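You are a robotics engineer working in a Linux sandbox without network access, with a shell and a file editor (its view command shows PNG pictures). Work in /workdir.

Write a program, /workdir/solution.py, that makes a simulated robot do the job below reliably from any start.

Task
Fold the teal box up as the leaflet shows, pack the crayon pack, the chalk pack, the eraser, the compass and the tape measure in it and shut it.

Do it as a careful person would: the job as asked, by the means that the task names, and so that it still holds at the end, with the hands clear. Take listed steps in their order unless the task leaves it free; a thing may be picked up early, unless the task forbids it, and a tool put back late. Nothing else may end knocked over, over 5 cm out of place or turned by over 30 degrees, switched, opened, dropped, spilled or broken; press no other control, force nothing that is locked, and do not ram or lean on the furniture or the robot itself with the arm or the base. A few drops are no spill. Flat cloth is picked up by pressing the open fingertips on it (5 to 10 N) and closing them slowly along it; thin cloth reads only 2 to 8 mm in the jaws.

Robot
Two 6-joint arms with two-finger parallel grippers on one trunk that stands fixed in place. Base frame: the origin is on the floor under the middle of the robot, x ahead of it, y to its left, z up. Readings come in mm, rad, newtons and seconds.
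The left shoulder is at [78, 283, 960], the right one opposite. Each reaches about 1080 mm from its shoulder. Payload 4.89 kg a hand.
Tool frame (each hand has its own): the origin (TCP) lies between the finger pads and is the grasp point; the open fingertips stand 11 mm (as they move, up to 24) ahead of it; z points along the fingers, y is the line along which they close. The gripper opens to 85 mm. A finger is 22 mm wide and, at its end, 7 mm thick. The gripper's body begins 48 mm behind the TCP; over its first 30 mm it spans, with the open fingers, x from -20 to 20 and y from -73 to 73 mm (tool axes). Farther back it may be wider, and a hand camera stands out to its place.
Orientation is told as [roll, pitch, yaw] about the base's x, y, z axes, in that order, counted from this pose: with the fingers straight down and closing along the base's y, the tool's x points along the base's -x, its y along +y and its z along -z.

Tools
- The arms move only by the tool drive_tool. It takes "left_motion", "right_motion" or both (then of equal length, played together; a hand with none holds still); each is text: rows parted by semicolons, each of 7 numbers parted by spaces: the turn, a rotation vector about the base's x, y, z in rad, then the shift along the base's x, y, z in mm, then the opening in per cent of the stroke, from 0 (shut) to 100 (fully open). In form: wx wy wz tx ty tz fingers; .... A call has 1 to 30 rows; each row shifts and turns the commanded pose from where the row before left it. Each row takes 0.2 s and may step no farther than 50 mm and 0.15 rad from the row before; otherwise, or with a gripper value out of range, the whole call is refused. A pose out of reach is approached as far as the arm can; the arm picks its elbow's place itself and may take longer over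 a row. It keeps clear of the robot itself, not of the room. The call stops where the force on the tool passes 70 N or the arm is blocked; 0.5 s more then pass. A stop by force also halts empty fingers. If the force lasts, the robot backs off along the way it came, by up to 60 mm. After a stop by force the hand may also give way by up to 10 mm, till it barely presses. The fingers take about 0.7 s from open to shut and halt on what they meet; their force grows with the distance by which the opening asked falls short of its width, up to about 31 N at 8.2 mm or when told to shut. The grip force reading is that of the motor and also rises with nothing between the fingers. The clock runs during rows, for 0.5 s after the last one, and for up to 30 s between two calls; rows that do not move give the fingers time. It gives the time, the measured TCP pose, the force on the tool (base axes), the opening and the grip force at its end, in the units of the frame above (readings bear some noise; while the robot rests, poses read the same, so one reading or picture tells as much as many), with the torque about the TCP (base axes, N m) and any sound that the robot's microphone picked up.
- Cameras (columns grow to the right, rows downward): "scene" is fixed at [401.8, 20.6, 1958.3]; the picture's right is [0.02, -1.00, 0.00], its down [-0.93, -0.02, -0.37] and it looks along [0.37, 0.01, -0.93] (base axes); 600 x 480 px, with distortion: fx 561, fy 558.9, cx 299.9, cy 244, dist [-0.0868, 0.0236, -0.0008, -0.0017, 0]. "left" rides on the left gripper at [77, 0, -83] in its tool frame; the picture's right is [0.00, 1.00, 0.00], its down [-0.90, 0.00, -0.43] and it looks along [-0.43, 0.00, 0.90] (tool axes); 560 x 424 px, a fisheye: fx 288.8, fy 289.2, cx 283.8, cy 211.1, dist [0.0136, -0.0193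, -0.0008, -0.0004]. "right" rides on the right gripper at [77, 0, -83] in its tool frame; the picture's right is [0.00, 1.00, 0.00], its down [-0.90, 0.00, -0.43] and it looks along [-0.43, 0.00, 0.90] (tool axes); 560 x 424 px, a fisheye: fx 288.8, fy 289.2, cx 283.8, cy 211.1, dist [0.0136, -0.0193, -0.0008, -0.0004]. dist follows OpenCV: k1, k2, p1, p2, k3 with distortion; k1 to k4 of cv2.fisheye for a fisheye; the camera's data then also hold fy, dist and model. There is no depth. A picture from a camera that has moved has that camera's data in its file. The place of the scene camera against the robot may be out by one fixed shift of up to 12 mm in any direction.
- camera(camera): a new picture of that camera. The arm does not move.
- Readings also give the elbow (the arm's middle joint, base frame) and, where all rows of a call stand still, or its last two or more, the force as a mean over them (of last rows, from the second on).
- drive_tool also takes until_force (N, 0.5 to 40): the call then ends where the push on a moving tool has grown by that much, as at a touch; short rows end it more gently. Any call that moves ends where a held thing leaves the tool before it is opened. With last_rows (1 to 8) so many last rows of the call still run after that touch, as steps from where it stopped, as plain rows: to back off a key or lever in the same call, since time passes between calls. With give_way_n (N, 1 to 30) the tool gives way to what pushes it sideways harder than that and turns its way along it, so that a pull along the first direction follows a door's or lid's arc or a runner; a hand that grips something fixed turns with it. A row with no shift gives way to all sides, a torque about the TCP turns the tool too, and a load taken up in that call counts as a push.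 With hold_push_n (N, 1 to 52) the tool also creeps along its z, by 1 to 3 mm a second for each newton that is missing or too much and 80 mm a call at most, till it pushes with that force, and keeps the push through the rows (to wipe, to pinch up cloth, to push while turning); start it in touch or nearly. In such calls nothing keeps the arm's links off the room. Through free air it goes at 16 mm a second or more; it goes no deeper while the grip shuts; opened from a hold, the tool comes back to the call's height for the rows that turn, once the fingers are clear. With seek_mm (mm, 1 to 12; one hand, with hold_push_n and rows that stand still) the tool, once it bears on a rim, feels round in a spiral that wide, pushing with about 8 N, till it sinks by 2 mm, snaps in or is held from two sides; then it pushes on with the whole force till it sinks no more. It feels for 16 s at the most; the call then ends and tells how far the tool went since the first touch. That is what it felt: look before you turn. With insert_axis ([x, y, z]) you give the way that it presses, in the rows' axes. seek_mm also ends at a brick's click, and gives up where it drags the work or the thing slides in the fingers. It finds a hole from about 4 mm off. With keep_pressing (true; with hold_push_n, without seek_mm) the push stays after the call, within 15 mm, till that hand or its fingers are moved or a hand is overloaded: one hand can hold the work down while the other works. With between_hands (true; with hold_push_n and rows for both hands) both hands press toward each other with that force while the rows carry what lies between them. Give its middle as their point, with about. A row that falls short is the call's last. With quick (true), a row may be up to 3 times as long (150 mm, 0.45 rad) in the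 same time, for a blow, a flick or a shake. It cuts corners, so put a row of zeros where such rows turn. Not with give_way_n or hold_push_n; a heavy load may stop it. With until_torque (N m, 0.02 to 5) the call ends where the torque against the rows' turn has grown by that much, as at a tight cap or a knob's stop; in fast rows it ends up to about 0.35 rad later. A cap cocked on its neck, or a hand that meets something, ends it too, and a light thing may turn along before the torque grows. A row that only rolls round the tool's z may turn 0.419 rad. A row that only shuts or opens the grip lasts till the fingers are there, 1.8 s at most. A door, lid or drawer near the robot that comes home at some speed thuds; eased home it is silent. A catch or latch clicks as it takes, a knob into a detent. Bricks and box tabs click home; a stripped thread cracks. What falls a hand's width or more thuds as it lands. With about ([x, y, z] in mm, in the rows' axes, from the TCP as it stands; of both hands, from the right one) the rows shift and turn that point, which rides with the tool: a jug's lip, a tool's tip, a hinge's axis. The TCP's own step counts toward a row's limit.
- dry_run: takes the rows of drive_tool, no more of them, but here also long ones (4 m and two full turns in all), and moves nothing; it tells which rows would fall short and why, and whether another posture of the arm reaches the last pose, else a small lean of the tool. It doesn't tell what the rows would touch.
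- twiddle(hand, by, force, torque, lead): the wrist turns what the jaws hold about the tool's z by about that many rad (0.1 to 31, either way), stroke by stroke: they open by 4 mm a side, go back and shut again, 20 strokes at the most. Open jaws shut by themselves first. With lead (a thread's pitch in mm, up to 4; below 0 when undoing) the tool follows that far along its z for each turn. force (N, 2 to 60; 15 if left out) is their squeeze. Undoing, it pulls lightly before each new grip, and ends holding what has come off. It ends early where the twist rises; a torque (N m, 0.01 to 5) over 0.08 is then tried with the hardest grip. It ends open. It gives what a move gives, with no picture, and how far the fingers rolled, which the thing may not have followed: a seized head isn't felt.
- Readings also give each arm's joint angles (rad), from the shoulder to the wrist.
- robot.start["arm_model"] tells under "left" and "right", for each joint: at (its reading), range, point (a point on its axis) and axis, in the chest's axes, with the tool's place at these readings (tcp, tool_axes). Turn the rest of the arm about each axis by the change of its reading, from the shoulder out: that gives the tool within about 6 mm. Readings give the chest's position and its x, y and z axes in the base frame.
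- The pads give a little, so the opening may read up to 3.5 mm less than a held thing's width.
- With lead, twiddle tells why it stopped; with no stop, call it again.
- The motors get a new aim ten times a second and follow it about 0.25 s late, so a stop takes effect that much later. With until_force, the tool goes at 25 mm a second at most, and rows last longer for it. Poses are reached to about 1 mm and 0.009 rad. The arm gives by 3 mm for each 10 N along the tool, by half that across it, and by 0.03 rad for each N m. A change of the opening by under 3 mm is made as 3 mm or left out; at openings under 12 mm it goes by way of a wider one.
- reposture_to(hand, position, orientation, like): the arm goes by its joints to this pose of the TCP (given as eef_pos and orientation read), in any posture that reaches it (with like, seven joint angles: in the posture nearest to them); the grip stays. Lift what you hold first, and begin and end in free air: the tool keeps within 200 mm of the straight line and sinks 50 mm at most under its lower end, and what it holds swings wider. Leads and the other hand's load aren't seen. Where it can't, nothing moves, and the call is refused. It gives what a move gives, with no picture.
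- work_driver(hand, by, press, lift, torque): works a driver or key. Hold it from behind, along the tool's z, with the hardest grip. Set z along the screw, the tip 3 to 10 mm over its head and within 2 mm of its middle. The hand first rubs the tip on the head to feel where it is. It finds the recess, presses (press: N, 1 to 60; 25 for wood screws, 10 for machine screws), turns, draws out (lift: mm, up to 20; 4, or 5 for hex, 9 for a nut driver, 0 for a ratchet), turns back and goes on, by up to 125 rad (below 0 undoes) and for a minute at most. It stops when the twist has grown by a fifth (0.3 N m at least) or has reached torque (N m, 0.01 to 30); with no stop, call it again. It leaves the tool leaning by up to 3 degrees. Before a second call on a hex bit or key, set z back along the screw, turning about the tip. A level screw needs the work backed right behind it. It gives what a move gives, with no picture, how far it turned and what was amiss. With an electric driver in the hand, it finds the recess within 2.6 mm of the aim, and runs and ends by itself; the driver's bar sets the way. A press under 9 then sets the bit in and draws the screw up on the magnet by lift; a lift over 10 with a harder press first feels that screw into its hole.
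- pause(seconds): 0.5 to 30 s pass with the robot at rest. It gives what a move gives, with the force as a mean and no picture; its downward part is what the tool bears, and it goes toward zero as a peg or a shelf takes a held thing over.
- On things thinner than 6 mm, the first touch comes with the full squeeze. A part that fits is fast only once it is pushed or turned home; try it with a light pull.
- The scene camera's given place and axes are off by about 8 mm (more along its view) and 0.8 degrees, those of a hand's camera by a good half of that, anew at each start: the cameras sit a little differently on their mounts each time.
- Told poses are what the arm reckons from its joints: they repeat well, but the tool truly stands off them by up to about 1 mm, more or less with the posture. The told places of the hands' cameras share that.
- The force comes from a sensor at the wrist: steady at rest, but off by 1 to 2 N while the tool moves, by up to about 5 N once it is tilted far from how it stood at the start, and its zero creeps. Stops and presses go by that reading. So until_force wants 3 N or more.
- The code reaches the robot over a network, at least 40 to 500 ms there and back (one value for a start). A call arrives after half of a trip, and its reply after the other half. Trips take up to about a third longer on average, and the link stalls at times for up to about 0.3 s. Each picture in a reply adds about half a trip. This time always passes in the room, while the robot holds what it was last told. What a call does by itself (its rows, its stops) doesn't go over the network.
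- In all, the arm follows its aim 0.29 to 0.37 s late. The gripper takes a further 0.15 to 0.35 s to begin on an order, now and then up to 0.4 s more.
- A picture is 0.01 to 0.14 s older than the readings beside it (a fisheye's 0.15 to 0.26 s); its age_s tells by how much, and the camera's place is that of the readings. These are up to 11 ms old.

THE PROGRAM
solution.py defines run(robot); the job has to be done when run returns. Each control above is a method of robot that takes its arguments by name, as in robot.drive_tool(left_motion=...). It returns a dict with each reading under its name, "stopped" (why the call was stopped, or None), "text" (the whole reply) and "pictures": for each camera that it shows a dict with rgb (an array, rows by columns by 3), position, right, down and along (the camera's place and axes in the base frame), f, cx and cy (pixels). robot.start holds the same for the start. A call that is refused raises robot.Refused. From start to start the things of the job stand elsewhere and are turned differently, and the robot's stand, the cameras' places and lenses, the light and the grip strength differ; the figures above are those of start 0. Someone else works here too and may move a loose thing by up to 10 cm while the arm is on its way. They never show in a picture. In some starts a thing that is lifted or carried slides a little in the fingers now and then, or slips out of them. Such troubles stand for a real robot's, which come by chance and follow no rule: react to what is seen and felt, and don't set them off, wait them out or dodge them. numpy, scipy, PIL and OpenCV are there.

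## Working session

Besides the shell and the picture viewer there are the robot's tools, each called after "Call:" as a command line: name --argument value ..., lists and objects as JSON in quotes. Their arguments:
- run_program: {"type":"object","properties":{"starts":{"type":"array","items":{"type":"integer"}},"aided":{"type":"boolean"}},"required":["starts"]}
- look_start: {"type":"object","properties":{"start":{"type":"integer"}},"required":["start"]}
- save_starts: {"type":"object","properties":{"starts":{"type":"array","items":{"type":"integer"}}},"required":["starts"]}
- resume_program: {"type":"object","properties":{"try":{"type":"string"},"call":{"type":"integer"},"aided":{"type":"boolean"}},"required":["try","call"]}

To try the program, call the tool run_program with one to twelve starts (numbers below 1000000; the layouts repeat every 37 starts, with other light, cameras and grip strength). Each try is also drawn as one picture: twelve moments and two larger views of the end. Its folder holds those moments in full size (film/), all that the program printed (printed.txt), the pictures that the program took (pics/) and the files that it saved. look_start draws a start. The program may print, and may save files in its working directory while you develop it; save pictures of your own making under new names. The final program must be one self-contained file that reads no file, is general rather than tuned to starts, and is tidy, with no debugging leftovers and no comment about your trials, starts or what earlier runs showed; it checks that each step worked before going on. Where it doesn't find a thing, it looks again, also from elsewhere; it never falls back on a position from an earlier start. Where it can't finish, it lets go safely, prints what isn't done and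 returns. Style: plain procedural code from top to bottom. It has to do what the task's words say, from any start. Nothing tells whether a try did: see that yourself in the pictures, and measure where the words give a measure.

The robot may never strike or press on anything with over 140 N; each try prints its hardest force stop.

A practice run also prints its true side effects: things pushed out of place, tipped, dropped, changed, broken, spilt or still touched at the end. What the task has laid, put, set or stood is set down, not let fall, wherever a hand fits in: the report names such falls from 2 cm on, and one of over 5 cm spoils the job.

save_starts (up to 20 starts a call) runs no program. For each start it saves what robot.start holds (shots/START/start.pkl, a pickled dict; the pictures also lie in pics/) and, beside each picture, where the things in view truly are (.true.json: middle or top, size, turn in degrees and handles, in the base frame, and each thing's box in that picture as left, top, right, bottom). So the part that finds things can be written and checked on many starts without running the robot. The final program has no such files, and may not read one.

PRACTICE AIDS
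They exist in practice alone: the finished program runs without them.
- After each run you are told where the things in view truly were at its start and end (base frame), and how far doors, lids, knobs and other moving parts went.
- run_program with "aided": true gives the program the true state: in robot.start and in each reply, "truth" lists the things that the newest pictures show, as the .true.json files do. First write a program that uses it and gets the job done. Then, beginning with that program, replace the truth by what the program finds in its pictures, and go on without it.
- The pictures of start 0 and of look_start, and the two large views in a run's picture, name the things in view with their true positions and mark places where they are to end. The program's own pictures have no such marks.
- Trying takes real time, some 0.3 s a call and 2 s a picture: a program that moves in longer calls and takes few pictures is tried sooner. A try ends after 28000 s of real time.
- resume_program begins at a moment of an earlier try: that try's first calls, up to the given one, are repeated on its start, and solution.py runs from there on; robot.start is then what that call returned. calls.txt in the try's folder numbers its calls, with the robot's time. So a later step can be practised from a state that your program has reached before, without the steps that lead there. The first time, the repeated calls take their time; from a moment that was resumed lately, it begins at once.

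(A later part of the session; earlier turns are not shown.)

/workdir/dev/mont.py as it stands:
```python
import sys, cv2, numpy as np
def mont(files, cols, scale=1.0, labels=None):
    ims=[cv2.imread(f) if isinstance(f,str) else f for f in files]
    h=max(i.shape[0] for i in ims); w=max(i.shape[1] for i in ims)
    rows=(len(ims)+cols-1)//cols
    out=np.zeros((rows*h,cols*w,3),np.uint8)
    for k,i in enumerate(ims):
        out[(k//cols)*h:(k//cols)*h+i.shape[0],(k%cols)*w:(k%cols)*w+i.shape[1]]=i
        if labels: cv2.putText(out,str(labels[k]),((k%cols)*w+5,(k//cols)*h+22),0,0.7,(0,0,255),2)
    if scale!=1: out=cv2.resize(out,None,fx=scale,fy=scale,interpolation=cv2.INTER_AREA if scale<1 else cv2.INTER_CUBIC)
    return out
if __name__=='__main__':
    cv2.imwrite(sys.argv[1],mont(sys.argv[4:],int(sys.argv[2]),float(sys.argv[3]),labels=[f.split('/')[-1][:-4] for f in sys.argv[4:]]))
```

```bash
cd /workdir && cat src/d_move.py src/f_fold.py
```

```text
# ---------------------------------------------------------------- moving

def pose(hand):
    """The hand's measured place and axes, corrected so that both arms agree."""
    offset = [S.mounts.get((hand, 6), 0), S.mounts.get((hand, 7), 0), 0]
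    axes = Rotation.from_euler("xyz", S.reply[hand + "_orientation"]).as_matrix() @ DOWN
    return np.add(S.reply[hand + "_eef_pos"], offset), axes


def force(hand):
    """The force on the hand, in the box's axes."""
    return S.reply[hand + "_ft_force"] @ frame(S.box)[0]


def settle(hand):
    S.aim[hand] = (*pose(hand), S.aim[hand][2])


def move(ways, step=45, **options):
    """Take each hand through its waypoints (place, axes, opening). Tells why it stopped early, if it did."""
    poses, last = {hand: [] for hand in ways}, dict(S.aim)
    for stops in zip(*ways.values()):
        legs = {hand: (stop[0] - last[hand][0], Rotation.from_matrix(stop[1] @ last[hand][1].T).as_rotvec(), stop[2])
                for hand, stop in zip(ways, stops)}
        count = 1 + int(max(max(np.linalg.norm(d) / step, np.linalg.norm(w) / 0.145) for d, w, _ in legs.values()))
        for hand, (shift, spin, width) in legs.items():
            for _ in range(count):
                row = " ".join(f"{x:.5f}" for x in (*spin / count, *shift / count, width / 0.85))
                last[hand] = last[hand][0] + shift / count, turn(np.degrees(spin) / count) @ last[hand][1], width
                poses[hand].append((row, last[hand]))
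    total = len(next(iter(poses.values())))
    for first in range(0, total, 30):
        rows = {hand + "_motion": ";".join(row for row, _ in poses[hand][first:first + 30]) for hand in ways}
        S.reply = S.robot.drive_tool(**rows, **options)
        S.clicks += S.reply["text"].count("click")
        stopped = S.reply["stopped"]
        row = re.search(r"stopped in row (\d+)", S.reply["text"])
        done = min(total, first + (int(row[1]) if stopped and row else 30)) - 1
        short = "out of reach" in S.reply["text"]
        for hand in ways:
            S.aim[hand] = poses[hand][done][1]
            if stopped or short or "hold_push_n" in options:
                settle(hand)
        if stopped and "left the tool" in stopped and not S.carrying and "hold_push_n" not in options:
            return move({hand: [stop for _, stop in poses[hand][done:]] for hand in ways}, step, **options)
        if stopped and not ("left the tool" in stopped or "as was asked" in stopped):
            raise Trouble(stopped)
        if stopped:
            return stopped
    return None


def go(hand, *stops, **options):
    return move({hand: stops}, **options)


def wait(seconds):
    if seconds >= 0.5:
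        S.reply = S.robot.pause(seconds=seconds)


def stretch(hand, point):
    """How far a point lies from the hand's shoulder, seen from above."""
    return np.hypot(point[0] - 78, point[1] - (283 if hand == "left" else -283))


def lean(hand, own=0, away=0, yaw=0):
    """Tool axes in the box frame, the wrist leaning to the hand's own side and away from the robot."""
    return turn([own if hand == S.front else -own, away, 0]) @ turn(Z * yaw) @ DOWN


def tip(point, axes, width=0, pad=0, q=None):
    """The waypoint that puts the fingertips at a point of the box (or of q); with pad, that pad's tip."""
    q = q or S.box
    rot, origin = frame(q)
    ahead = np.interp(width, [0, 20, 40, 60, 85], [24.5, 24, 22, 18.5, 11])
    return origin + rot @ (point - axes @ (0, pad * width / 2, ahead)), rot @ axes * (1, q["mirror"], 1), width


def touch(point, axes, *ways, q=None):
    """The waypoint at which the shut fingertips reach just up to a point, along each of the given ways."""
    return tip(point - sum(n * (11 * abs(n @ axes[:, 0]) + 6 * abs(n @ axes[:, 1])) for n in ways), axes, q=q)


def shifted(stop, by, width=None):
    return stop[0] + frame(S.box)[0] @ by, stop[1], stop[2] if width is None else width


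def raised(stop, height=110):
    return shifted(stop, Z * max(0, TABLE + height - stop[0][2]))


def enter(hand, *stops, height=110):
    """Go up, across at that height and down to the first waypoint; once there, on through the others."""
    go(hand, raised(S.aim[hand], height), raised(stops[0], height), *[stops[0]] * (3 if stops[1:] else 0), *stops)


def press(hand, push):
    """Press straight down with that force, till the hand is moved again."""
    for _ in range(3):
        go(hand, *[S.aim[hand]] * 6, hold_push_n=push, keep_pressing=True, insert_axis=[0, 0, -1])
        if force(hand)[2] > 0.7 * push:
            return
    raise Trouble("the box could not be held down")


def hold(hand, point, push, own=30):
    """Pin the box to the table with the shut fingers, till the hand is moved again."""
    axes = lean(hand, own)
    enter(hand, touch(point + Z * 2, axes, -Z), height=max(110, point[2] + 70))
    press(hand, push)


def let_go(hand, height=130):
    go(hand, shifted(S.aim[hand], Z * 25), shifted(S.aim[hand], Z * 45))
    settle(hand)
    go(hand, raised(S.aim[hand], height))


def aside(hand, height=200):
    """Take a hand out of the other's way."""
    enter(hand, tip((-60, 360 if hand == S.back else -260, height), lean(hand, 10)), height=height)


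def park():
    """Take both hands out of the scene camera's view."""
    move({hand: [raised(S.aim[hand], 240), (np.array([400, side * 420, 1000]), DOWN, 0)]
          for hand, side in zip(HANDS, (1, -1))})


# ---------------------------------------------------------------- folding

def footprint(q):
    length, width, _ = THINGS[q["name"]][0]
    if length == width:
        points = np.array(disc(length / 2))
    else:
        points = np.array([(a * length / 8, b * width / 4) for a in range(-4, 5) for b in range(-2, 3)])
    return points @ frame(q)[0][:2, :2].T + (q["x"], q["y"])


def footprints():
    return [point for q in S.things.values() if q for point in footprint(q)]


def clearance(q, half, points):
    """How far the points keep from an outline round the box, given by its far half."""
    rot, origin = frame(q)
    ring = (np.vstack([half, np.array(half[::-1]) * (-1, 1)]) @ rot[:2, :2].T + origin[:2]).astype(np.float32)
    return min((-cv2.pointPolygonTest(ring, (float(x), float(y)), True) for x, y in points), default=99)


def between(a, b, t):
    return {**a, **{key: a[key] + (b[key] - a[key]) * t for key in ("x", "y", "yaw")}}


def choose_place():
    """Where to fold: square to the robot, in reach of both arms, with room for the fingers all round."""
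    blank = [(96, -181), (103, -134), (150, -134), (150, 127), (138, 250), (97, 266), (81, 306)]
    room = [(16, -210), (16, -181), *blank[:3], (180, -45), (180, 45), (150, 127), (170, 190), (170, 235),
            *blank[4:], (16, 306), (16, 338)]
    points = footprints()

    def worth(q):
        way = min(clearance(between(S.box, q, t), blank, points) for t in (0.3, 0.6))
        return min(clearance(q, room, points), way + 8, 22) - abs(q["y"] * q["mirror"] + 30) / 25 + q["x"] / 8

    return max((dict(S.box, x=min(S.box["x"], 770 - 0.3 * max(0, y - 50)) - back, y=y * S.box["mirror"], yaw=0.0)
                for y in range(-130, 121, 5) for back in (0, 10, 20)), key=worth)


def drag(goal):
    """Take the flat box by its two ends, between a fingertip of each hand, and slide it to the goal."""
    count = 3 + int(np.hypot(goal["x"] - S.box["x"], goal["y"] - S.box["y"]) / 12 + abs(goal["yaw"] - S.box["yaw"]) / 3)
    way = [between(S.box, goal, t) for t in np.linspace(0, 1, count)]
    ends = {S.front: [(-25, -178), (0, -178), (25, -178), (56, -181), (86, -178), (122, -133.7)],
            S.back: [(-25, 306.5), (0, 306.5), (25, 306.5), (50, 306.5), (70, 306.5), (117, 256)]}

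    def worth(hand, u, v):
        spots = [(frame(q)[0] @ (u, v + 9 * np.sign(v), 0) + frame(q)[1])[:2] for q in way]
        room = min((np.linalg.norm(point - spot) for point in footprints() for spot in spots), default=99)
        return min(room, 30) - max(0, stretch(hand, spots[0]) - 870) - abs(u) / 20

    def stop(hand, q, gap, z):
        u, v = grips[hand]
        return touch(np.array([u, v + gap * np.sign(v), z]), lean(hand, 0, -12), -V * np.sign(v), -Z, q=q)

    grips = {hand: max(ends[hand], key=lambda end: worth(hand, *end)) for hand in HANDS}
    move({hand: [raised(S.aim[hand]), stop(hand, S.box, 5, 90), *[stop(hand, S.box, 5, z) for z in (8, -2, -2, -2)],
                 stop(hand, S.box, 0, -2), *[stop(hand, q, -3.5, -2) for q in (way[0], *way, goal, goal)]]
          for hand in HANDS})
    S.box = between(S.box, goal, 1)
    move({hand: [stop(hand, S.box, 3, z) for z in (-1, 1, 15, 105)] for hand in HANDS})


def square_up():
    """Bring the box to its working place."""
    for _ in range(5):
        off = np.hypot(S.box["x"] - S.work["x"], S.box["y"] - S.work["y"])
        if off < 6 and abs(S.box["yaw"]) < 2:
            return
        drag(S.work)
        look(S.front, -60)
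    if off > 20 or abs(S.box["yaw"]) > 8:
        raise Trouble("the box could not be slid into reach")


def other(hand):
    return HANDS[hand == "left"]


def pin(hand, u, v, push, own, seen_from):
    """Hold the box down with one hand, and look with the other where that has left it."""
    for _ in range(3):
        before = S.box
        hold(hand, np.array([u, v, 3]), push, own)
        look(other(hand), seen_from)
        if np.hypot(S.box["x"] - before["x"], S.box["y"] - before["y"]) < 15:
            return
        let_go(hand)
        look(other(hand), seen_from)
        square_up()
    raise Trouble("the box does not stay in place")


def pry(hand, crease, out, length, axes, push=23):
    """Start the crease of a flat panel: press on its edge and take the edge up by friction."""
    def at(r, z):
        return touch(crease + out * r + Z * z, axes, -out, -Z)

    enter(hand, at(length + 6, 5))
    zero = force(hand)
    go(hand, *[at(length + 6, -2)] * 3)
    low = -2 - np.clip((4 - (force(hand) - zero)[2]) / 3, -2, 3)
    go(hand, *[at(length + 6, low)] * 2, at(length, low), at(length - 4, low), at(length - 8, low))
    for _ in range(4):
        missing = push - (force(hand) - zero) @ out
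        if missing < 3:
            break
        go(hand, shifted(S.aim[hand], -out * min(5, missing / 2)))
    r, start = length - push / 2.9, S.aim[hand]
    go(hand, *[shifted(start, r * (Z * sin(a) - out * (1 - cos(a)))) for a in np.linspace(6, 54, 9)])
    go(hand, shifted(S.aim[hand], (out * cos(54) + Z * sin(54)) * 16), at(length + 8, 30))


def bend(hand, crease, out, length, axes, start, over, dwell):
    """Get under a panel that stands at the start angle, and bend it well over so that it keeps its fold."""
    def at(a, ahead=0):
        r = length if a <= 60 else length - 8
        reach = r * cos(a) + 1.5 * sin(a) + (-ahead if a <= 60 else 8 * max(0, cos(a)))
        z = max(0.3, 1.5 + r * sin(a) - 1.5 * cos(a) - (9 if a <= 60 else 0))
        return touch(crease + out * reach + Z * z, axes, -out, -Z)

    first = min(60, max(8, start - 15))
    enter(hand, at(first, -8), *[at(a, 3) for a in (*np.arange(first, 60, 6), *np.linspace(60, over, 9))])
    wait(dwell)
    go(hand, *[at(a) for a in np.linspace(over, 45, 6)], at(45, -8), raised(at(45, -8)))


def fold(hand, name, along, length, axes, wanted, over, dwell, seen_from):
    """Fold a flat panel up till it rests at the wanted angle or more."""
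    _, _, crease, out = PANELS[name]
    crease = crease * (1, 1, 0) + along
    for _ in range(5):
        if S.box[name] < 12:
            pry(hand, crease, out, length, axes)
            S.box[name] = 22.0
            look(hand, seen_from)
            S.box[name] = 22.0
        elif S.box[name] > wanted - 20:
            over, dwell = min(over + 4, 170), dwell * 1.5
        bend(hand, crease, out, length, axes, S.box[name], over, dwell)
        S.box[name] = wanted + 4.0
        look(hand, seen_from, {name: range(0, 112, 4), **{n: range(-36, 1, 4) for n in PANELS if PANELS[n][1] == name}})
        if S.box[name] >= wanted:
            return
    raise Trouble(f"the {name} does not keep its fold")


def fold_sides():
    worker = S.front if S.box["y"] * S.box["mirror"] < 10 else S.back
    v, seen_from = (-15, -60) if worker == S.front else (15, 120)
    pin(other(worker), -10, -v, 45, 30, seen_from)
    for end, su in SIDES:
        fold(worker, end + " side", V * v, 48.5, lean(worker, 25), 83, 158 + 2 * su, 10, seen_from)
    return other(worker)


def bend_ear(hand, su, sv, over, dwell):
    """Swing an ear in with the very fingertip, low down and rising, so that its side stays upright."""
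    crease = np.array([su * 101.3, -75 if sv < 0 else 71.5, 0])

    def at(a):
        ear, inward = sv * V * cos(a) - su * U * sin(a), -sv * V * sin(a) - su * U * cos(a)
        axes = lean(hand, 8 + 7 * max(0, sin(a)), 5 * su * cos(a))
        return touch(crease + ear * 42 - inward * 1.5 + Z * np.interp(a, [-20, 70], [20, 27]), axes, inward)

    first = S.box[("far" if su > 0 else "near") + (" front ear" if sv < 0 else " back ear")]
    enter(hand, at(first - 24), *[at(a) for a in np.linspace(first - 10, over, 17)])
    wait(dwell)
    go(hand, *[at(a) for a in np.linspace(over, 60, 5)], raised(at(60)))


def fold_ears(hand):
    """Turn in the two ears on this hand's end of the box."""
    which, sv, over, seen_from = (" front ear", -1, 157, -60) if hand == S.front else (" back ear", 1, 153, 120)
    for attempt in range(4):
        todo = [(end + which, su) for end, su in SIDES if S.box[end + which] < 76]
        if not todo:
            return
        for name, su in todo:
            bend_ear(hand, su, sv, over + 2 * attempt, 3 + 2 * attempt)
            S.box[name] = 86.0
        look(hand, seen_from, {name: range(-32, 115, 4) for name, _ in todo})
    raise Trouble(f"the{which}s do not keep their fold")


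def fold_sides_and_ears():
    holder = fold_sides()
    fold_ears(other(holder))
    let_go(holder)
    aside(holder)
    holder = other(holder)
    if holder == S.front:
        pin(holder, 0, -15, 25, 30, 120)
    else:
        pin(holder, 0, 45, 30, 35, -60)
    fold_ears(other(holder))
    if holder == S.front:
        let_go(holder)
        aside(holder)
        pin(S.back, 0, 45, 30, 35, -60)


def true_sides():
    """Nudge the sides upright, so that the inner wall fits between them."""
    axes = lean(S.front, 25)
    for _ in range(3):
        todo = [(end, su) for end, su in SIDES if abs(S.box[end + " side"] - 89.5) > 2]
        if not todo:
            return
        for end, su in todo:
            way = U * su * (-1 if S.box[end + " side"] < 89.5 else 1)
            wall = np.array([su * 101.8, -5, 36]) - way * 1.2
            stops = [touch(wall - way * gap, axes, way, -Z) for gap in (16, 7, 0, 0, 0, 12)]
            enter(S.front, *stops, raised(stops[-1]))
            S.box[end + " side"] = 89.5
        look(S.front, -60)


def jaws(u, v, z, width, own, pad=1):
    """The front hand's waypoint with the tip of its inner pad (or outer, with -1) at that point."""
    return tip((u, v, z), lean(S.front, own), width, pad)


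def start_inner_wall():
    for _ in range(4):
        if S.box["inner wall"] + S.box["wall top"] + S.box["front wall"] > 10:
            return
        pry(S.front, np.array([0, -133, 0]), -V, 45, lean(S.front, yaw=90), 20)
        go(S.front, raised(S.aim[S.front]))
        look(S.front, -90, {"inner wall": range(0, 40, 4)})
    raise Trouble("the front wall could not be lifted")


def raise_front_wall():
    axes, crease = lean(S.front, yaw=90), np.array([0, -78.2, 0])
    points = [(0, -186, 0.5), *[crease - V * (98 * cos(a) - 3) + Z * (98 * sin(a) - 9) for a in np.linspace(8, 55, 8)],
              (0, -120, 76), (0, -100, 79), (0, -82, 80)]
    enter(S.front, *[touch(point, axes, V, -Z) for point in points], jaws(0, -84, 78, 0, 25))


def roll_over(u):
    """Curl the inner wall over the ears and down with one finger, while the other backs the front wall."""
    go(S.front, jaws(u, -84, 78, 0, 25), *[jaws(u, -84, 79, width, 25) for width in (16, 32, 48, 48, 48)],
       *[jaws(u, v, z, 48, 25) for v, z in ((-78, 80), (-65, 80), (-56, 75), (-49, 68))])
    for a in (78, 92, 105, 118, 130, 142, 153, 164):
        own = np.interp(a, [110, 174], [25, 0])
        v, z = -74 + 30 * sin(a) - 1.5 * cos(a), 54.5 + 30 * cos(a) + 1.5 * sin(a)
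        stop = jaws(u, v, z, (v + 80) / cos(own), own)
        go(S.front, (*S.aim[S.front][:2], stop[2]), stop, stop)


def press_home(u):
    """Press on the rolled edge with one hand and pinch it square with the other, till the tabs click."""
    pinch = jaws(u, -75, 19, 9, 0, 0)[:2]
    go(S.front, jaws(u, -79.7, 19, 14, 0, -1), *[(*pinch, 0)] * 3)
    let_go(S.back, 110)
    axes = lean(S.back, 19, -14)
    ridge = [touch((-50, -69.5, z), axes, -Z, V) for z in (85, 60, 52, 49, 46, 43, 40, 37)]
    go(S.back, *ridge[:2])
    S.clicks = 0
    for _ in range(3):
        for stop in ridge[2:]:
            go(S.back, stop)
        go(S.front, *[(*pinch, 22)] * 3)
        if S.clicks >= 2:
            break
        go(S.back, ridge[2])
        go(S.front, *[(*pinch, 0)] * 3)
    go(S.front, *[shifted(S.aim[S.front], Z * 0, 60)] * 2)
    let_go(S.back)
    go(S.front, raised(S.aim[S.front], 130))
    aside(S.back)


def fold_front():
    true_sides()
    start_inner_wall()
    raise_front_wall()
    roll_over(75)
    press_home(75)
    S.box.update({"front wall": 89.0, "wall top": 91.0, "inner wall": 89.0, "far front ear": 89.0, "near front ear": 89.0})
    look(S.front, -60, {"front wall": range(30, 95, 6)})
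    if S.clicks < 2 or S.box["front wall"] < 85:
        raise Trouble("the tabs are not in their slots")


def fold_wings_and_flap():
    pin(S.front, 0, 160, 40, 35, 270)
    for end, _ in SIDES:
        fold(S.back, end + " wing", V * 212, 40.5, lean(S.back, 25), 93, 165, 8, 270)
    fold(S.back, "flap", 0, 40.5, lean(S.back, yaw=-90), 33, 90, 0, 270)


def on_lid(wall, lid, along, off=0):
    """The point that far along the lid and off its outer face, with the back wall and lid at these angles."""
    a = wall + lid
    return np.array([0, 75 + 48 * cos(wall) + along * cos(a) + off * sin(a),
                     1.5 + 48 * sin(wall) + along * sin(a) - off * cos(a)])


def push_lid(wall, lid, along=125):
    a = wall + lid
    return touch(on_lid(wall, lid, along, 1.5), lean(S.back, 35), Z * cos(a) - V * sin(a))


def fold_back_wall():
    """Lift the lid by its flap till the back wall's crease has taken."""
    def grip(a, width):
        own = 35 - 0.85 * a
        return tip(on_lid(a, 0, 143) + 18 * (V * sin(own) + Z * cos(own)), lean(S.back, own), width)

    let_go(S.front)
    pin(S.front, 0, 15, 35, 20, 230)
    for _ in range(3):
        start = grip(0, 30)
        enter(S.back, (start[0] - start[1][:, 2] * 60, *start[1:]), start, start, *[grip(0, 0)] * 4)
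        go(S.back, *[grip(a, 0) for a in (10, 20, 35, 50, 70)])
        wait(2)
        go(S.back, *[grip(a, 0) for a in (60, 50, 42)])
        go(S.back, *[shifted(S.aim[S.back], Z * 0, width) for width in (8, 17, 25, 34, 42, 51, 51)])
        go(S.back, shifted(S.aim[S.back], Z * 60))
        S.box["back wall"] = 28.0
        look(S.back, 120, {"back wall": range(0, 50, 3), "lid": range(-12, 13, 3), "flap": range(24, 70, 5)}, 230)
        if S.box["back wall"] + S.box["lid"] > 15:
            let_go(S.front)
            return
    raise Trouble("the back wall could not be lifted")
```

```bash
cd /workdir && cat src/c_see.py src/e_look.py src/g_pack.py src/h_shut.py src/i_run.py
```

```text
# ---------------------------------------------------------------- seeing

def eye(pic, q):
    """Place and axes of a picture's camera, with the correction of its mount that q or S holds."""
    mount = np.array([q.get((pic["camera"], i), S.mounts.get((pic["camera"], i), 0.0)) for i in range(8)])
    axes = np.array([pic["right"], pic["down"], pic["along"]], float)
    return pic["position"] + mount[:3] @ axes + (*mount[6:], 0), turn(mount[3:6]) @ axes


def project(pic, q, points):
    origin, axes = eye(pic, q)
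    x, y, z = np.moveaxis((points - origin) @ axes.T, -1, 0)
    k = pic["dist"]
    if pic["model"] == "fisheye":
        r = np.hypot(x, y) + 1e-9
        t = np.arctan2(r, z)
        scale = t * np.polyval([k[3], k[2], k[1], k[0], 1], t * t) / r
        a, b = x * scale, y * scale
    else:
        x, y = x / z, y / z
        r = x * x + y * y
        scale = np.polyval([k[4], k[1], k[0], 1], r)
        a = x * scale + 2 * k[2] * x * y + k[3] * (r + 2 * x * x)
        b = y * scale + 2 * k[3] * x * y + k[2] * (r + 2 * y * y)
    return np.stack([pic["cx"] + pic["f"] * a, pic["cy"] + pic["fy"] * b], -1)


def sample(image, pixels, outside=0):
    pixels = pixels.astype(np.float32)
    return cv2.remap(image, pixels[..., 0], pixels[..., 1], cv2.INTER_LINEAR, borderValue=outside)


def ramp(value, low, high):
    return np.clip((value - low) / (high - low), 0, 1).astype(np.float32)


def prepare(pic, camera):
    """Add to a picture how much each pixel looks like each colour, and where the grippers hide things."""
    rgb = cv2.GaussianBlur(pic["rgb"].astype(np.float32), (0, 0), 0.7)
    hue = -np.diff(np.log(rgb + 6), axis=2)
    wood = rgb[(np.linalg.norm(hue + np.diff(np.log(WOOD)), axis=2) < 0.17) & (rgb[..., 0] > 70)]
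    if len(wood) > 4000:
        rgb *= WOOD / np.median(wood, 0)
    red, green, blue = np.moveaxis(rgb, -1, 0)
    teal = ramp((green - red) / (green + red + 12), 0.04, 0.34) * (blue > 0.7 * green - 3)
    like = {"teal": teal,
            "orange": ramp(red - green, 54, 78) * ramp(green - blue, 5, 20),
            "pink": ramp(red - green, 15, 35) * ramp(green - blue, 20, 0),
            "yellow": ramp((green - blue) / (green + blue + 30), 0.22, 0.34) * ramp(green / (red + 1), 0.7, 0.8),
            "white": ramp((np.ptp(rgb, axis=2)) / (rgb.max(2) + 1), 0.36, 0.16) * ramp(green, 55, 85)}
    dark = ((rgb.max(2) < 42) & (teal < 0.4)).astype(np.uint8)
    hidden = cv2.dilate(cv2.morphologyEx(dark, cv2.MORPH_OPEN, np.ones((7, 7))), np.ones((9, 9)))
    return dict(pic, camera=camera, like=like, chroma=(green + blue) / 2 - red, hidden=hidden)


def colour(q):
    return THINGS[q["name"]][2] if q["name"] in THINGS else "teal"


def search(pic, q, reach, yaws):
    """Where, within reach of q and at one of the yaws, its silhouette matches best: (score, pose)."""
    cell, half, height = (2, 60, 14) if q["name"] in THINGS else (5, 330, 3)

    def grid(size):
        x, y = np.meshgrid(*[np.arange(-(size // cell), size // cell + 1) * cell] * 2, indexing="ij")
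        return np.stack([q["x"] + x, q["y"] + y, np.full(x.shape, TABLE + q["z"] + height)], -1)

    seen, patch = sample(pic["like"][colour(q)], project(pic, q, grid(half + reach))), grid(half)
    best = -1, q
    for yaw in yaws:
        mask = cast(dict(q, yaw=yaw), eye(pic, q)[0], patch.reshape(-1, 3))[1].reshape(patch.shape[:2])
        mask = mask.astype(np.float32)
        ring = cv2.dilate(mask, np.ones((9, 9))) - mask
        scores = cv2.matchTemplate(seen, mask / mask.sum() - ring / ring.sum(), cv2.TM_CCORR)
        i, j = (np.array(np.unravel_index(scores.argmax(), scores.shape)) - len(scores) // 2) * cell
        if scores.max() > best[0]:
            best = float(scores.max()), dict(q, x=q["x"] + i, y=q["y"] + j, yaw=yaw)
    return best


def rim_points(q, shift=0):
    return np.vstack([(shape.rim[:, :3] + shift * shape.rim[:, 3:]) @ rot.T + at for shape, rot, at in parts(q)])


def outline(pic, q):
    """The rim points at which the picture should show the colour end, and the way out of it."""
    origin, points = eye(pic, q)[0], rim_points(q)
    rays = points - origin
    dist = np.linalg.norm(rays, axis=1)
    across = np.cross(rays, rim_points(q, 1) - points)
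    across /= np.linalg.norm(across, axis=1, keepdims=True) + 1e-9
    wide = across * (1.4 * dist / pic["f"])[:, None]
    depth, met = cast(q, origin, np.vstack([points - wide, points - across / 8, points + across / 8, points + wide]))
    depth, met = depth.reshape(4, -1), met.reshape(4, -1)
    sign = met[1].astype(int) - met[2]
    pixels = project(pic, q, points)
    keep = (sign != 0) & (met[0] == met[1]) & (met[2] == met[3]) & (abs(depth[1:3].min(0) - dist) < 5)
    keep &= sample(pic["hidden"], pixels[None], 1)[0] == 0
    tangent = project(pic, q, rim_points(q, 1)) - pixels
    out = tangent[:, ::-1] * (1, -1) / (np.linalg.norm(tangent, axis=1, keepdims=True) + 1e-9)
    out *= np.sign(((project(pic, q, points + across * sign[:, None]) - pixels) * out).sum(1))[:, None]
    return np.flatnonzero(keep), pixels[keep], out[keep]


def edges(pic, q, pixels, out, reach):
    """How many pixels outward the colour really ends at each of these points; nan where it doesn't."""
    if not len(pixels):
        return np.zeros(0)
    offsets = np.arange(-reach - 3, reach + 3.1, 0.5)
    lines = pixels[:, None] + out[:, None] * offsets[:, None]
    like = sample(pic["like"][colour(q)], lines)
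    fall = (like[:, :-6] - like[:, 6:])[:, 3:-3] * (sample(pic["hidden"], lines, 1)[:, 6:-6] == 0)
    at = (fall * (1 - 0.4 * abs(offsets[6:-6]) / reach)).argmax(1)
    rows = np.arange(len(at))[:, None]
    sharp = sample(pic["chroma"], lines) if colour(q) == "teal" else like
    near = at[:, None] + 6 + np.arange(-4, 5)
    slope = np.maximum(sharp[rows, near - 1] - sharp[rows, near + 1], 0) ** 2 + 1e-9
    return np.where(fall[rows[:, 0], at] > 0.35, (slope * offsets[near]).sum(1) / slope.sum(1), np.nan)


def agreement(pic, q, reach=2):
    """How many of the outline's points the picture bears out, and how many it should."""
    index, pixels, out = outline(pic, q)
    return int((abs(edges(pic, q, pixels, out, reach)) <= reach).sum()), len(index)


def fit(pics, q, spread, reaches=(12, 7, 4, 3, 2)):
    """Adjust the entries of q named in spread, each about that unsure, till the outline meets the edges."""
    names, sigma = list(spread), np.array(list(spread.values()), float)
    prior, q = np.array([q[n] for n in names], float), dict(q)
    for reach in reaches:
        errors, slopes = [], []
        for pic in pics:
            index, pixels, out = outline(pic, q)
            offset = edges(pic, q, pixels, out, reach)
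            ok = np.isfinite(offset)
            moved = [{**q, n: q[n] + 0.05} for n in names]
            shifts = [project(pic, m, rim_points(m)[index[ok]]) - pixels[ok] for m in moved]
            slopes.append(np.array([(s * out[ok]).sum(1) / 0.05 for s in shifts]).T)
            errors.append(offset[ok])
        errors, slopes = np.concatenate(errors), np.vstack(slopes)
        pull, change = (prior - [q[n] for n in names]) / sigma ** 2, np.zeros(len(names))
        for scale in (reach, reach / 2, reach / 4, reach / 4):
            weighted = slopes.T / (1 + ((errors - slopes @ change) / scale) ** 2) ** 2
            change = np.linalg.solve(weighted @ slopes + np.diag(sigma ** -2), weighted @ errors + pull)
        q.update({n: q[n] + c for n, c in zip(names, change)})
    return q


# ---------------------------------------------------------------- looking

def snap(camera):
    return prepare(S.robot.camera(camera=camera)["pictures"][camera], camera)


def view(hand, stop, height=0):
    """A picture from a waypoint in free air."""
    go(hand, raised(S.aim[hand], height), raised(stop, height), stop, stop)
    if np.linalg.norm(pose(hand)[0] - stop[0]) > 1.2:
        settle(hand)
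    return snap(hand)


def merit(pic, q):
    found, expected = agreement(pic, q, 3)
    return 1.5 * found - 0.5 * expected


def fit_box(pic, q, doubts):
    """The box as a picture shows it, or None. doubts: for some folds, the angles that they may have."""
    spread = {"x": 8, "y": 8, "yaw": 2, **{name: 3 for name in PANELS if q[name] != 0}}
    for name in doubts:
        spread[name] = 8
    if doubts:
        q = fit([pic], q, {"x": 8, "y": 8, "yaw": 2}, (10, 5, 3))
    for _ in range(1 + (len(doubts) > 1)):
        for name, angles in doubts.items():
            q = max(({**q, name: float(angle)} for angle in angles), key=lambda guess: merit(pic, guess))
    q = fit([pic], q, spread, (5, 4, 3, 2) if doubts else (12, 7, 4, 3, 2))
    found, expected = agreement(pic, q)
    return q if found > max(40, 0.6 * expected) else None


def look(hand, v, doubts=None, height=110):
    """Measure where the box is and how it is folded, from above the given v; look further if it has moved."""
    for u, dv, z in ((-15, 0, 215), (-50, 30 if hand == S.back else -30, 260)):
        pic = view(hand, tip((u, v + dv, z), lean(hand, 10, -5)), height)
        q = fit_box(pic, S.box, doubts or {})
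        if q is None:
            q = fit_box(pic, search(pic, S.box, 130, S.box["yaw"] + np.arange(-30, 31, 4))[1], doubts or {})
        if q:
            S.box = q
            return
    raise Trouble("the box is not to be seen as it should be")


def find_thing(pic, guess, reach):
    """Where a picture shows the thing, within reach of the guess, or None."""
    length, width, _ = THINGS[guess["name"]][0]
    score, q = search(pic, guess, reach, range(0, 180, 10) if length > width else [0])
    spread = {"x": 8, "y": 8, "yaw": 10} if length > width else {"x": 8, "y": 8}
    q = fit([pic], q, spread, (4, 2) if pic["camera"] == "scene" else (9, 5, 3))
    found, expected = agreement(pic, q, 3)
    return dict(q, score=score) if score > (0.63 if colour(q) == "white" else 0.3) and found > expected / 2 else None


def survey(pic, name):
    """Look for a thing all over the part of the table that the arms reach."""
    finds = [find_thing(pic, place(name, 790, y), 240) for y in (-460, 0, 460)]
    return max(filter(None, finds), key=lambda q: q["score"], default=None)


def find_blank():
    """Find the flat box, and by it learn how the cameras really sit."""
    for _ in range(3):
        park()
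        scene = snap("scene")
        score, q = search(scene, {**place("box", 800, 0), **dict.fromkeys(PANELS, 0.0)}, 320, range(0, 360, 6))
        if score > 0.6:
            break
    else:
        raise Trouble("the flat box was not found")
    q = fit([scene], q, {"x": 20, "y": 20, "yaw": 5}, (6, 4, 2))
    q["mirror"] = 1 if abs(wrap(q["yaw"])) < 90 else -1
    q["yaw"] = wrap(q["yaw"], 180)
    S.back, S.front = HANDS[::q["mirror"]]
    S.box = dict(q, x=min(q["x"], 770), yaw=0.0)
    pics = []
    for hand, v, side in ((S.front, -60, -1), (S.back, 150, 1)):
        for point, axes in (((-15, v, 215), lean(hand, 10, -5)), ((-10, v + 50, 150), lean(hand, 0, -5, -80)),
                            ((-10, v, 110), lean(hand, 10, -5)), ((-10, v - 50, 150), lean(hand, 0, -5, 80))):
            pics.append(view(hand, tip(point, axes)))
        aside(hand)
    q = search(pics[0], q, 130, q["yaw"] + np.arange(-30, 31, 3))[1]
    spread = {(hand, i): s for hand in HANDS for i, s in enumerate([4, 4, 5, 0.4, 0.4, 0.4, 1.5, 1.5])}
    q = fit(pics, {**q, **dict.fromkeys(spread, 0.0)}, {**spread, "x": 20, "y": 20, "yaw": 5}, (16, 12, 8, 5, 3, 2, 2))
    if any(found < 0.6 * expected for found, expected in (agreement(pic, q) for pic in pics)):
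        raise Trouble("the hands' pictures of the flat box do not agree")
    S.mounts = {key: q.pop(key) for key in spread}
    S.box = q
    seen = search(scene, q, 60, [q["yaw"]])[1]
    S.mounts.update({("scene", 6): q["x"] - seen["x"], ("scene", 7): q["y"] - seen["y"]})
    spread = {("scene", i): s for i, s in enumerate([6, 6, 12, 0.5, 0.5, 0.8])}
    seen = fit([scene], {**q, **dict.fromkeys(spread, 0.0)}, spread, (6, 4, 2))
    S.mounts.update({key: seen[key] for key in spread})
    S.things = {name: survey(scene, name) for name in THINGS}
    for hand in HANDS:
        settle(hand)


# ---------------------------------------------------------------- packing

# Where each thing goes: u, v, how it is turned, how the jaws are turned on it, how far off its middle they grip.
BERTHS = {"tape measure": (30, -32, 0, 90, 0), "compass": (33, 36, 0, 90, 0), "eraser": (74, 0, 90, -90, 0),
          "crayon pack": (-41, 35, 0, 0, 12), "chalk pack": (-43, -22, 0, 0, 0)}


def pack(name):
    pass


def pack_all():
    for name in BERTHS:
        pack(name)


# ---------------------------------------------------------------- shutting

def straddle(lid, width=85, back=0):
    """The back hand's waypoint with one finger behind the back wall and the other on the lid."""
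    rear, crease = np.array([0, 77.8 + back, 38]), on_lid(88, lid, 0, 1.5)
    along = V * cos(88 + lid) + Z * sin(88 + lid)
    ahead = (rear - crease) @ along
    front = crease + along * (ahead + np.sqrt(ahead ** 2 - np.sum((rear - crease) ** 2) + 85 ** 2))
    own = np.degrees(np.arctan2(front[2] - rear[2], rear[1] - front[1]))
    return tip(front, lean(S.back, own), width, -1)


def tuck(radius, angle):
    """The front hand's waypoint with its fingertips that far round and from the lid's crease."""
    axes = lean(S.front, 38)
    return tip(np.array([0, 77 + radius * cos(angle), 49.5 + radius * sin(angle)]) - axes[:, 1] * 6.5, axes)


def shut_lid():
    hold(S.front, np.array([0, -73, 53]), 20, 42)
    look(S.back, 120, None, 230)
    wall, lid = S.box["back wall"], S.box["lid"]
    under = push_lid(wall - 8, lid)
    enter(S.back, shifted(under, V * 95), under, height=230)
    go(S.back, *[push_lid(a, lid * (88 - a) / (88 - wall)) for a in np.linspace(wall, 88, 7)],
       *[push_lid(90, b, along) for b, along in ((15, 125), (30, 115), (42, 105), (50, 100))])
    go(S.back, *[straddle(48, width, 5) for width in (0, 17, 34, 51, 68, 85, 85)], straddle(52, back=1))
    go(S.front, shifted(S.aim[S.front], (0, -10, 12)), shifted(S.aim[S.front], (0, -70, 52)))
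    settle(S.front)
    go(S.front, tip((0, -130, 170), lean(S.front, 38)), tuck(178, 138))
    way = [(55, 172, 148), (56, 162, 153), (57, 150, 156), (58, 142, 158), (59, 135, 159), (67, 135, 167),
           (75, 135, 175), (81, 135, 175.5)]
    move({S.front: [tuck(r, a) for _, r, a in way for _ in range(3)],
          S.back: [straddle(b) for b, _, _ in way for _ in range(3)]})
    axes = lean(S.front, 30)
    go(S.front, shifted(S.aim[S.front], (0, -15, 5)), tip((0, -90, 120), lean(S.front, 38)),
       tip((0, -50, 110), axes), tip((0, -50, 85), axes))
    go(S.front, tip((0, -52, 51), axes), until_force=18)
    go(S.back, shifted(S.aim[S.back], (0, 8, 10)), shifted(S.aim[S.back], (0, 68, 90)))
    go(S.front, shifted(S.aim[S.front], Z * 12), shifted(S.aim[S.front], (0, -60, 110)))
    aside(S.back)
    S.box.update({"back wall": 88.0, "lid": 92.0, "flap": 86.0, "far wing": 91.0, "near wing": 91.0})
    look(S.front, -60, {"lid": range(30, 100, 4)})
    if S.box["back wall"] + S.box["lid"] < 176:
        raise Trouble("the lid is not shut")


# ---------------------------------------------------------------- the job

def lay_out():
    find_blank()
    S.work = choose_place()
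    square_up()


STEPS = [("finding the box and sliding it into reach", lay_out), ("folding the sides and ears", fold_sides_and_ears),
         ("rolling the front wall over", fold_front), ("folding the lid's wings and flap", fold_wings_and_flap),
         ("folding the back wall", fold_back_wall), ("packing", pack_all), ("shutting the lid", shut_lid)]


def begin(robot):
    S.robot, S.reply, S.mounts, S.clicks, S.carrying = robot, robot.start, {}, 0, False
    S.box = place("box", 0, 0)
    S.aim = {hand: (*pose(hand), 85) for hand in HANDS}


def run(robot):
    begin(robot)
    for number, (_, step) in enumerate(STEPS):
        try:
            step()
        except (Trouble, robot.Refused) as why:
            print(f"Stopped: {why}. Not done:", "; ".join(title for title, _ in STEPS[number:]))
            break
    park()
```

```bash
cd /workdir && cat dev/b dev/debug.py dev/extra.py dev/l dev/P.py dev/zoom.py; ls runs | tail -20; nproc
```

```text
#!/bin/bash
# b [final | LAST [RESUME pickle]]
cd /workdir; cat src/[a-y]_*.py > solution.py
if [ "$1" != final ]; then cat dev/debug.py >> solution.py; echo "LAST=${1:-9}; RESUME='${2:+/workdir/runs/$2}'" >> solution.py; [ -f dev/extra.py ] && cat dev/extra.py >> solution.py; fi
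python3 -m pyflakes solution.py 2>/dev/null | grep -v redefinition; python3 -c "import runpy; runpy.run_path('solution.py')"


# ================= practice-only logging =================
import pickle, sys, traceback, builtins, os
np.set_printoptions(precision=1, suppress=True, linewidth=220)
TN={'far side':'right side','near side':'left side','far front ear':'right front ear','near front ear':'left front ear','far back ear':'right back ear','near back ear':'left back ear','far wing':'right lid wing','near wing':'left lid wing','flap':'lid flap'}
SH={'far side':'Fs','near side':'Ns','far front ear':'Ffe','near front ear':'Nfe','far back ear':'Fbe','near back ear':'Nbe','far wing':'Fw','near wing':'Nw','flap':'flap','front wall':'fw','wall top':'top','inner wall':'in','back wall':'bw','lid':'lid'}
DB=SimpleNamespace(calls=0,now={},clock=0,piccall=0)
def log(*a):
    with open('log.txt','a') as f: builtins.print(*a,file=f)
def print(*a):
    log('PRINT',*a); builtins.print(*a)
def tname(n):
    if S.box.get('mirror',1)<0: n=n.replace('far','X').replace('near','far').replace('X','near')
    return 'teal box '+TN.get(n,n)
def tangles():
    return ' '.join(f"{s}={DB.now[tname(n)]['now']:.0f}" for n,s in SH.items() if tname(n) in DB.now and 'now' in DB.now[tname(n)] and abs(DB.now[tname(n)]['now'])>.5)
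def tbox():
    b=DB.now.get('teal box inside') 
    if not b or 'floor' not in S.box: return ''
    e=(np.array(b['top'][:2])-[S.box['x'],S.box['y']])@frame(S.box)[0][:2,:2]
    return f"d({e[0]:.1f},{e[1]:.1f},{wrap(b['yaw']-S.box['yaw'],180):.1f})"+(f"t{b['tilt']}" if b.get('tilt') else '')
class Proxy:
    def __init__(s,r): s.r=r; s.start=r.start; s.Refused=r.Refused; s.upd(r.start)
    def upd(s,r):
        t=r.get('truth'); DB.clock=r.get('clock',DB.clock)
        if t: DB.now={x['name']:x for x in (t['things'] if isinstance(t,dict) else t)}
    def __getattr__(s,n):
        def call(**kw):
            r=getattr(s.r,n)(**kw); DB.calls+=1; s.upd(r)
            if n=='camera': DB.piccall=DB.calls
            if n=='drive_tool':
                t=' '.join(l for l in r['text'].split('\n') if not l.startswith(('left_','right_','chest','clock','left joints','right joints')))
                DB.text=t.replace('the force on the tool changed by as much as was asked','UF').split('; the commanded pose')[0][:150]
                if 'reach' in t or (r['stopped'] and 'UF' not in DB.text and 'left the' not in t): log('  !!',caller(),DB.text)
            return r
        return call
def caller():
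    fs=[f for f in traceback.extract_stack() if f.filename.endswith('solution.py') and f.name not in ('move','go','call','caller','enter','run','<module>','look','view','_w','<lambda>','raised')]
    return f'{fs[-1].name}:{fs[-1].lineno}' if fs else ''
_move=move; TRACE=(); SPLIT=True; PICS=()
def move(ways,step=45,**kw):
    n=len(next(iter(ways.values()))); traced=caller().split(':')[0] in TRACE
    if traced and n>1 and not kw and SPLIT:
        for i in range(n):
            if i and all(np.allclose(w[i][0],w[i-1][0]) and np.allclose(w[i][1],w[i-1][1]) and w[i][2]==w[i-1][2] for w in ways.values()): continue
            r=move({h:w[i:i+1] for h,w in ways.items()},step)
            if r: return r
        return
    try: return _move(ways,step,**kw)
    finally:
        rot,o=frame(S.box)
        if traced:
            for c in PICS: S.robot.camera(camera=c)
        log(f" m{DB.calls} {DB.clock:.0f}s {caller()}",*[f"{h[0]}{(pose(h)[0]-o)@rot} F{force(h)} o{S.reply[h+'_opening']}" for h in ways],*[f"{h[0]}F{force(h)}o{S.reply[h+'_opening']}" for h in HANDS if traced and h not in ways],tangles(),tbox(),DB.text if 'reach' not in DB.text else '')
_fit_box=fit_box
def fit_box(pic,q,doubts):
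    r=_fit_box(pic,q,doubts); pickle.dump((q,doubts,r,S.mounts,DB.now,(pic['position'],pic['age_s'])),open(f'fit_{DB.piccall:03d}.pkl','wb'))
    if r is None: log(f'LOOK {DB.piccall} failed')
    return r
_look=look
def look(*a,**k):
    _look(*a,**k); q=S.box; pickle.dump(({k:v for k,v in vars(S).items() if k not in('robot','reply')},DB.calls),open(f'look{DB.calls}.pkl','wb'))
    log(f"LOOK {DB.piccall} {DB.clock:.0f}s {caller()} ({q['x']:.0f},{q['y']:.0f},{q['yaw']:.1f})",tbox(),*[f"{s}={q[n]:.0f}"+(f"/{DB.now[tname(n)]['now']:.0f}" if tname(n) in DB.now and abs(DB.now[tname(n)]['now']-q[n])>1.5 else '') for n,s in SH.items() if q[n]!=0])
def restore(robot,path):
    robot=Proxy(robot); begin(robot); st,DB.calls=pickle.load(open('/workdir/runs/'+path,'rb')); vars(S).update(st); S.reply=robot.start
def run(robot):
    robot=Proxy(robot); begin(robot); first=0
    if RESUME:
        st,DB.calls=pickle.load(open(RESUME,'rb')); first=int(RESUME[-5]); vars(S).update(st); S.reply=robot.start
    for i,(title,step) in enumerate(STEPS):
        if i<first or i>LAST: continue
        pickle.dump(({k:v for k,v in vars(S).items() if k not in('robot','reply')},DB.calls),open(f'stage{i}.pkl','wb'))
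        log(f'STAGE {i} call {DB.calls} {DB.clock:.0f}s',title)
        try: step()
        except (Trouble,robot.Refused) as why:
            print('Stopped:',why,traceback.format_exc().split('\n')[-6:-2]); snap('scene'); return
        if i==0: log('THINGS',{n:(q and (round(q['x']),round(q['y']),round(q['score'],2))) for n,q in S.things.items()},'work',S.work['x'],S.work['y'],np.array(list(S.mounts.values())))
    log(f'END call {DB.calls} {DB.clock:.0f}s',tangles())
    if LAST>=6: park()
TRACE=('roll_over','press_home'); SPLIT=False
def run(robot):
    c=robot.start['clock']; y=robot.start['right_eef_pos'][1]
    for name,n in (('049_start20',103),('049_start31',96),('049_start1',95),('047_start0',107)):
        f=pickle.load(open(f'/workdir/runs/{name}/fit_{n:03d}.pkl','rb'))
        t=float([l for l in open(f'/workdir/runs/{name}/calls.txt') if l.split()[0]==str(n)][0].split()[1])
        if abs(t-c)<.25: break
    restore(robot,name+'/stage2.pkl'); S.box={**dict.fromkeys(PANELS,0.),**f[2]}
    S.aim={h:(*pose(h),0) for h in HANDS}
    raise_front_wall(); roll_over(75); press_home(75)
    snap(S.front); log(tangles())
#!/bin/bash
# l RUN START [from-pattern] [width] : log without noise
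f=/workdir/runs/$1_start$2/log.txt
sed -n "/${3:-STAGE}/,\$p" $f | sed -e 's/  */ /g; s/\[ /[/g; s/ \]/]/g; s/ o0.0//g; s/\([0-9]\)\.[0-9]\([] ]\)/\1\2/g; s/\([0-9]\)\.\([] ]\)/\1\2/g' | cut -c1-${4:-170}
import glob,pickle,json,time
exec(''.join(open(f).read() for f in sorted(glob.glob('/workdir/src/[a-y]_*.py'))))
np.set_printoptions(precision=2,suppress=True,linewidth=200)
S.mounts={}
import sys; sys.path.insert(0,'/workdir/dev')
from mont import mont
TN={'far side':'right side','near side':'left side','far front ear':'right front ear','near front ear':'left front ear','far back ear':'right back ear','near back ear':'left back ear','far wing':'right lid wing','near wing':'left lid wing','flap':'lid flap'}
def flat(x,y,yaw): return dict({n:0. for n in PANELS},name='box',x=x,y=y,z=0.,yaw=yaw,mirror=1)
def draw(pic,q,k=2,reach=3):
    im=cv2.resize(np.clip(255*(pic['rgb'][...,::-1]/255.)**.7,0,255).astype(np.uint8),None,fx=k,fy=k,interpolation=cv2.INTER_CUBIC)
    for qq in (q if isinstance(q,list) else [q]):
        i,px,out=outline(pic,qq); e=edges(pic,qq,px,out,reach)
        for p,o,d in zip(px,out,e):
            c=tuple(int(round(x)) for x in (p+.5)*k-.5); cv2.circle(im,c,1 if k<2 else 2,(0,0,255) if not abs(d)<2 else (0,255,255) if abs(d)>.7 else (0,255,0),-1)
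    return im
def load(f):
    p=json.load(open(f[:-4]+'.json')); p['rgb']=cv2.imread(f)[...,::-1].copy(); return prepare(p,f[:-4].split('_')[-1])

def case(run,n):
    """picture, prior, doubts, result and truth of a logged fit"""
    d=sorted(glob.glob('/workdir/runs/'+run+'*'))[-1]
    q,doubts,r,mounts,now,*pos=pickle.load(open(f'{d}/fit_{n:03d}.pkl','rb')); S.mounts=mounts
    pics=[f for f in sorted(glob.glob(d+'/pics/*t.json')) if not f.split('/')[-1].startswith('000')]
    if pos: f=[f for f in pics if json.load(open(f))['position']==list(pos[0][0]) and json.load(open(f))['age_s']==pos[0][1]][0]
    else: f=pics[8+sorted(glob.glob(d+'/fit_*.pkl')).index(f'{d}/fit_{n:03d}.pkl')]
    return load(f[:-5]+'.png'),q,doubts,r,now
def true_q(q,now):
    q=dict(q)
    for n in PANELS:
        m=n.replace('far','X').replace('near','far').replace('X','near') if q['mirror']<0 else n
        t=now.get('teal box '+TN.get(m,m))
        if t and 'now' in t: q[n]=t['now']
    return q
import sys,glob,json; sys.path.insert(0,'/workdir/dev')
from cam import *; from mont import mont
# usage: zoom.py run cols pattern... ; scene pictures are cropped round (x,y)
run=sorted(glob.glob('/workdir/runs/'+sys.argv[1]+'*'))[-1]; cols=int(sys.argv[2]); fs=[]
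for p in sys.argv[3:]:
    if p.startswith('-'): fs+=sorted(glob.glob(run+'/pics/*.png'))[int(p):]
    else: fs+=sorted(glob.glob(run+'/'+('' if '/' in p else 'pics/')+p+'*.png'))
ims=[]
for f in fs:
    im=cv2.imread(f)
    if im.shape[1]==600:
        c=json.load(open(sorted(glob.glob(run+'/pics/*_scene.json'))[0])); u,v=project(c,[740,20,770]).astype(int)
        u=min(max(u,140),460); v=min(max(v,106),374)
        im=cv2.resize(im[v-106:v+106,u-140:u+140],None,fx=2,fy=2,interpolation=cv2.INTER_CUBIC)
    ims.append(np.clip(255*(im/255.)**.75,0,255).astype(np.uint8))
cv2.imwrite('/workdir/v/a.png',mont(ims,cols,1,[f.split('/')[-1][:-4] for f in fs]))
043_start17
043_start25
044_start0
044_start10
044_start17
044_start30
045_start0
045_start31
046_start0
046_start31
047_start0
047_start20
047_start31
048_start3
049_start1
049_start17
049_start20
049_start31
050_start17
051_start20
2
```

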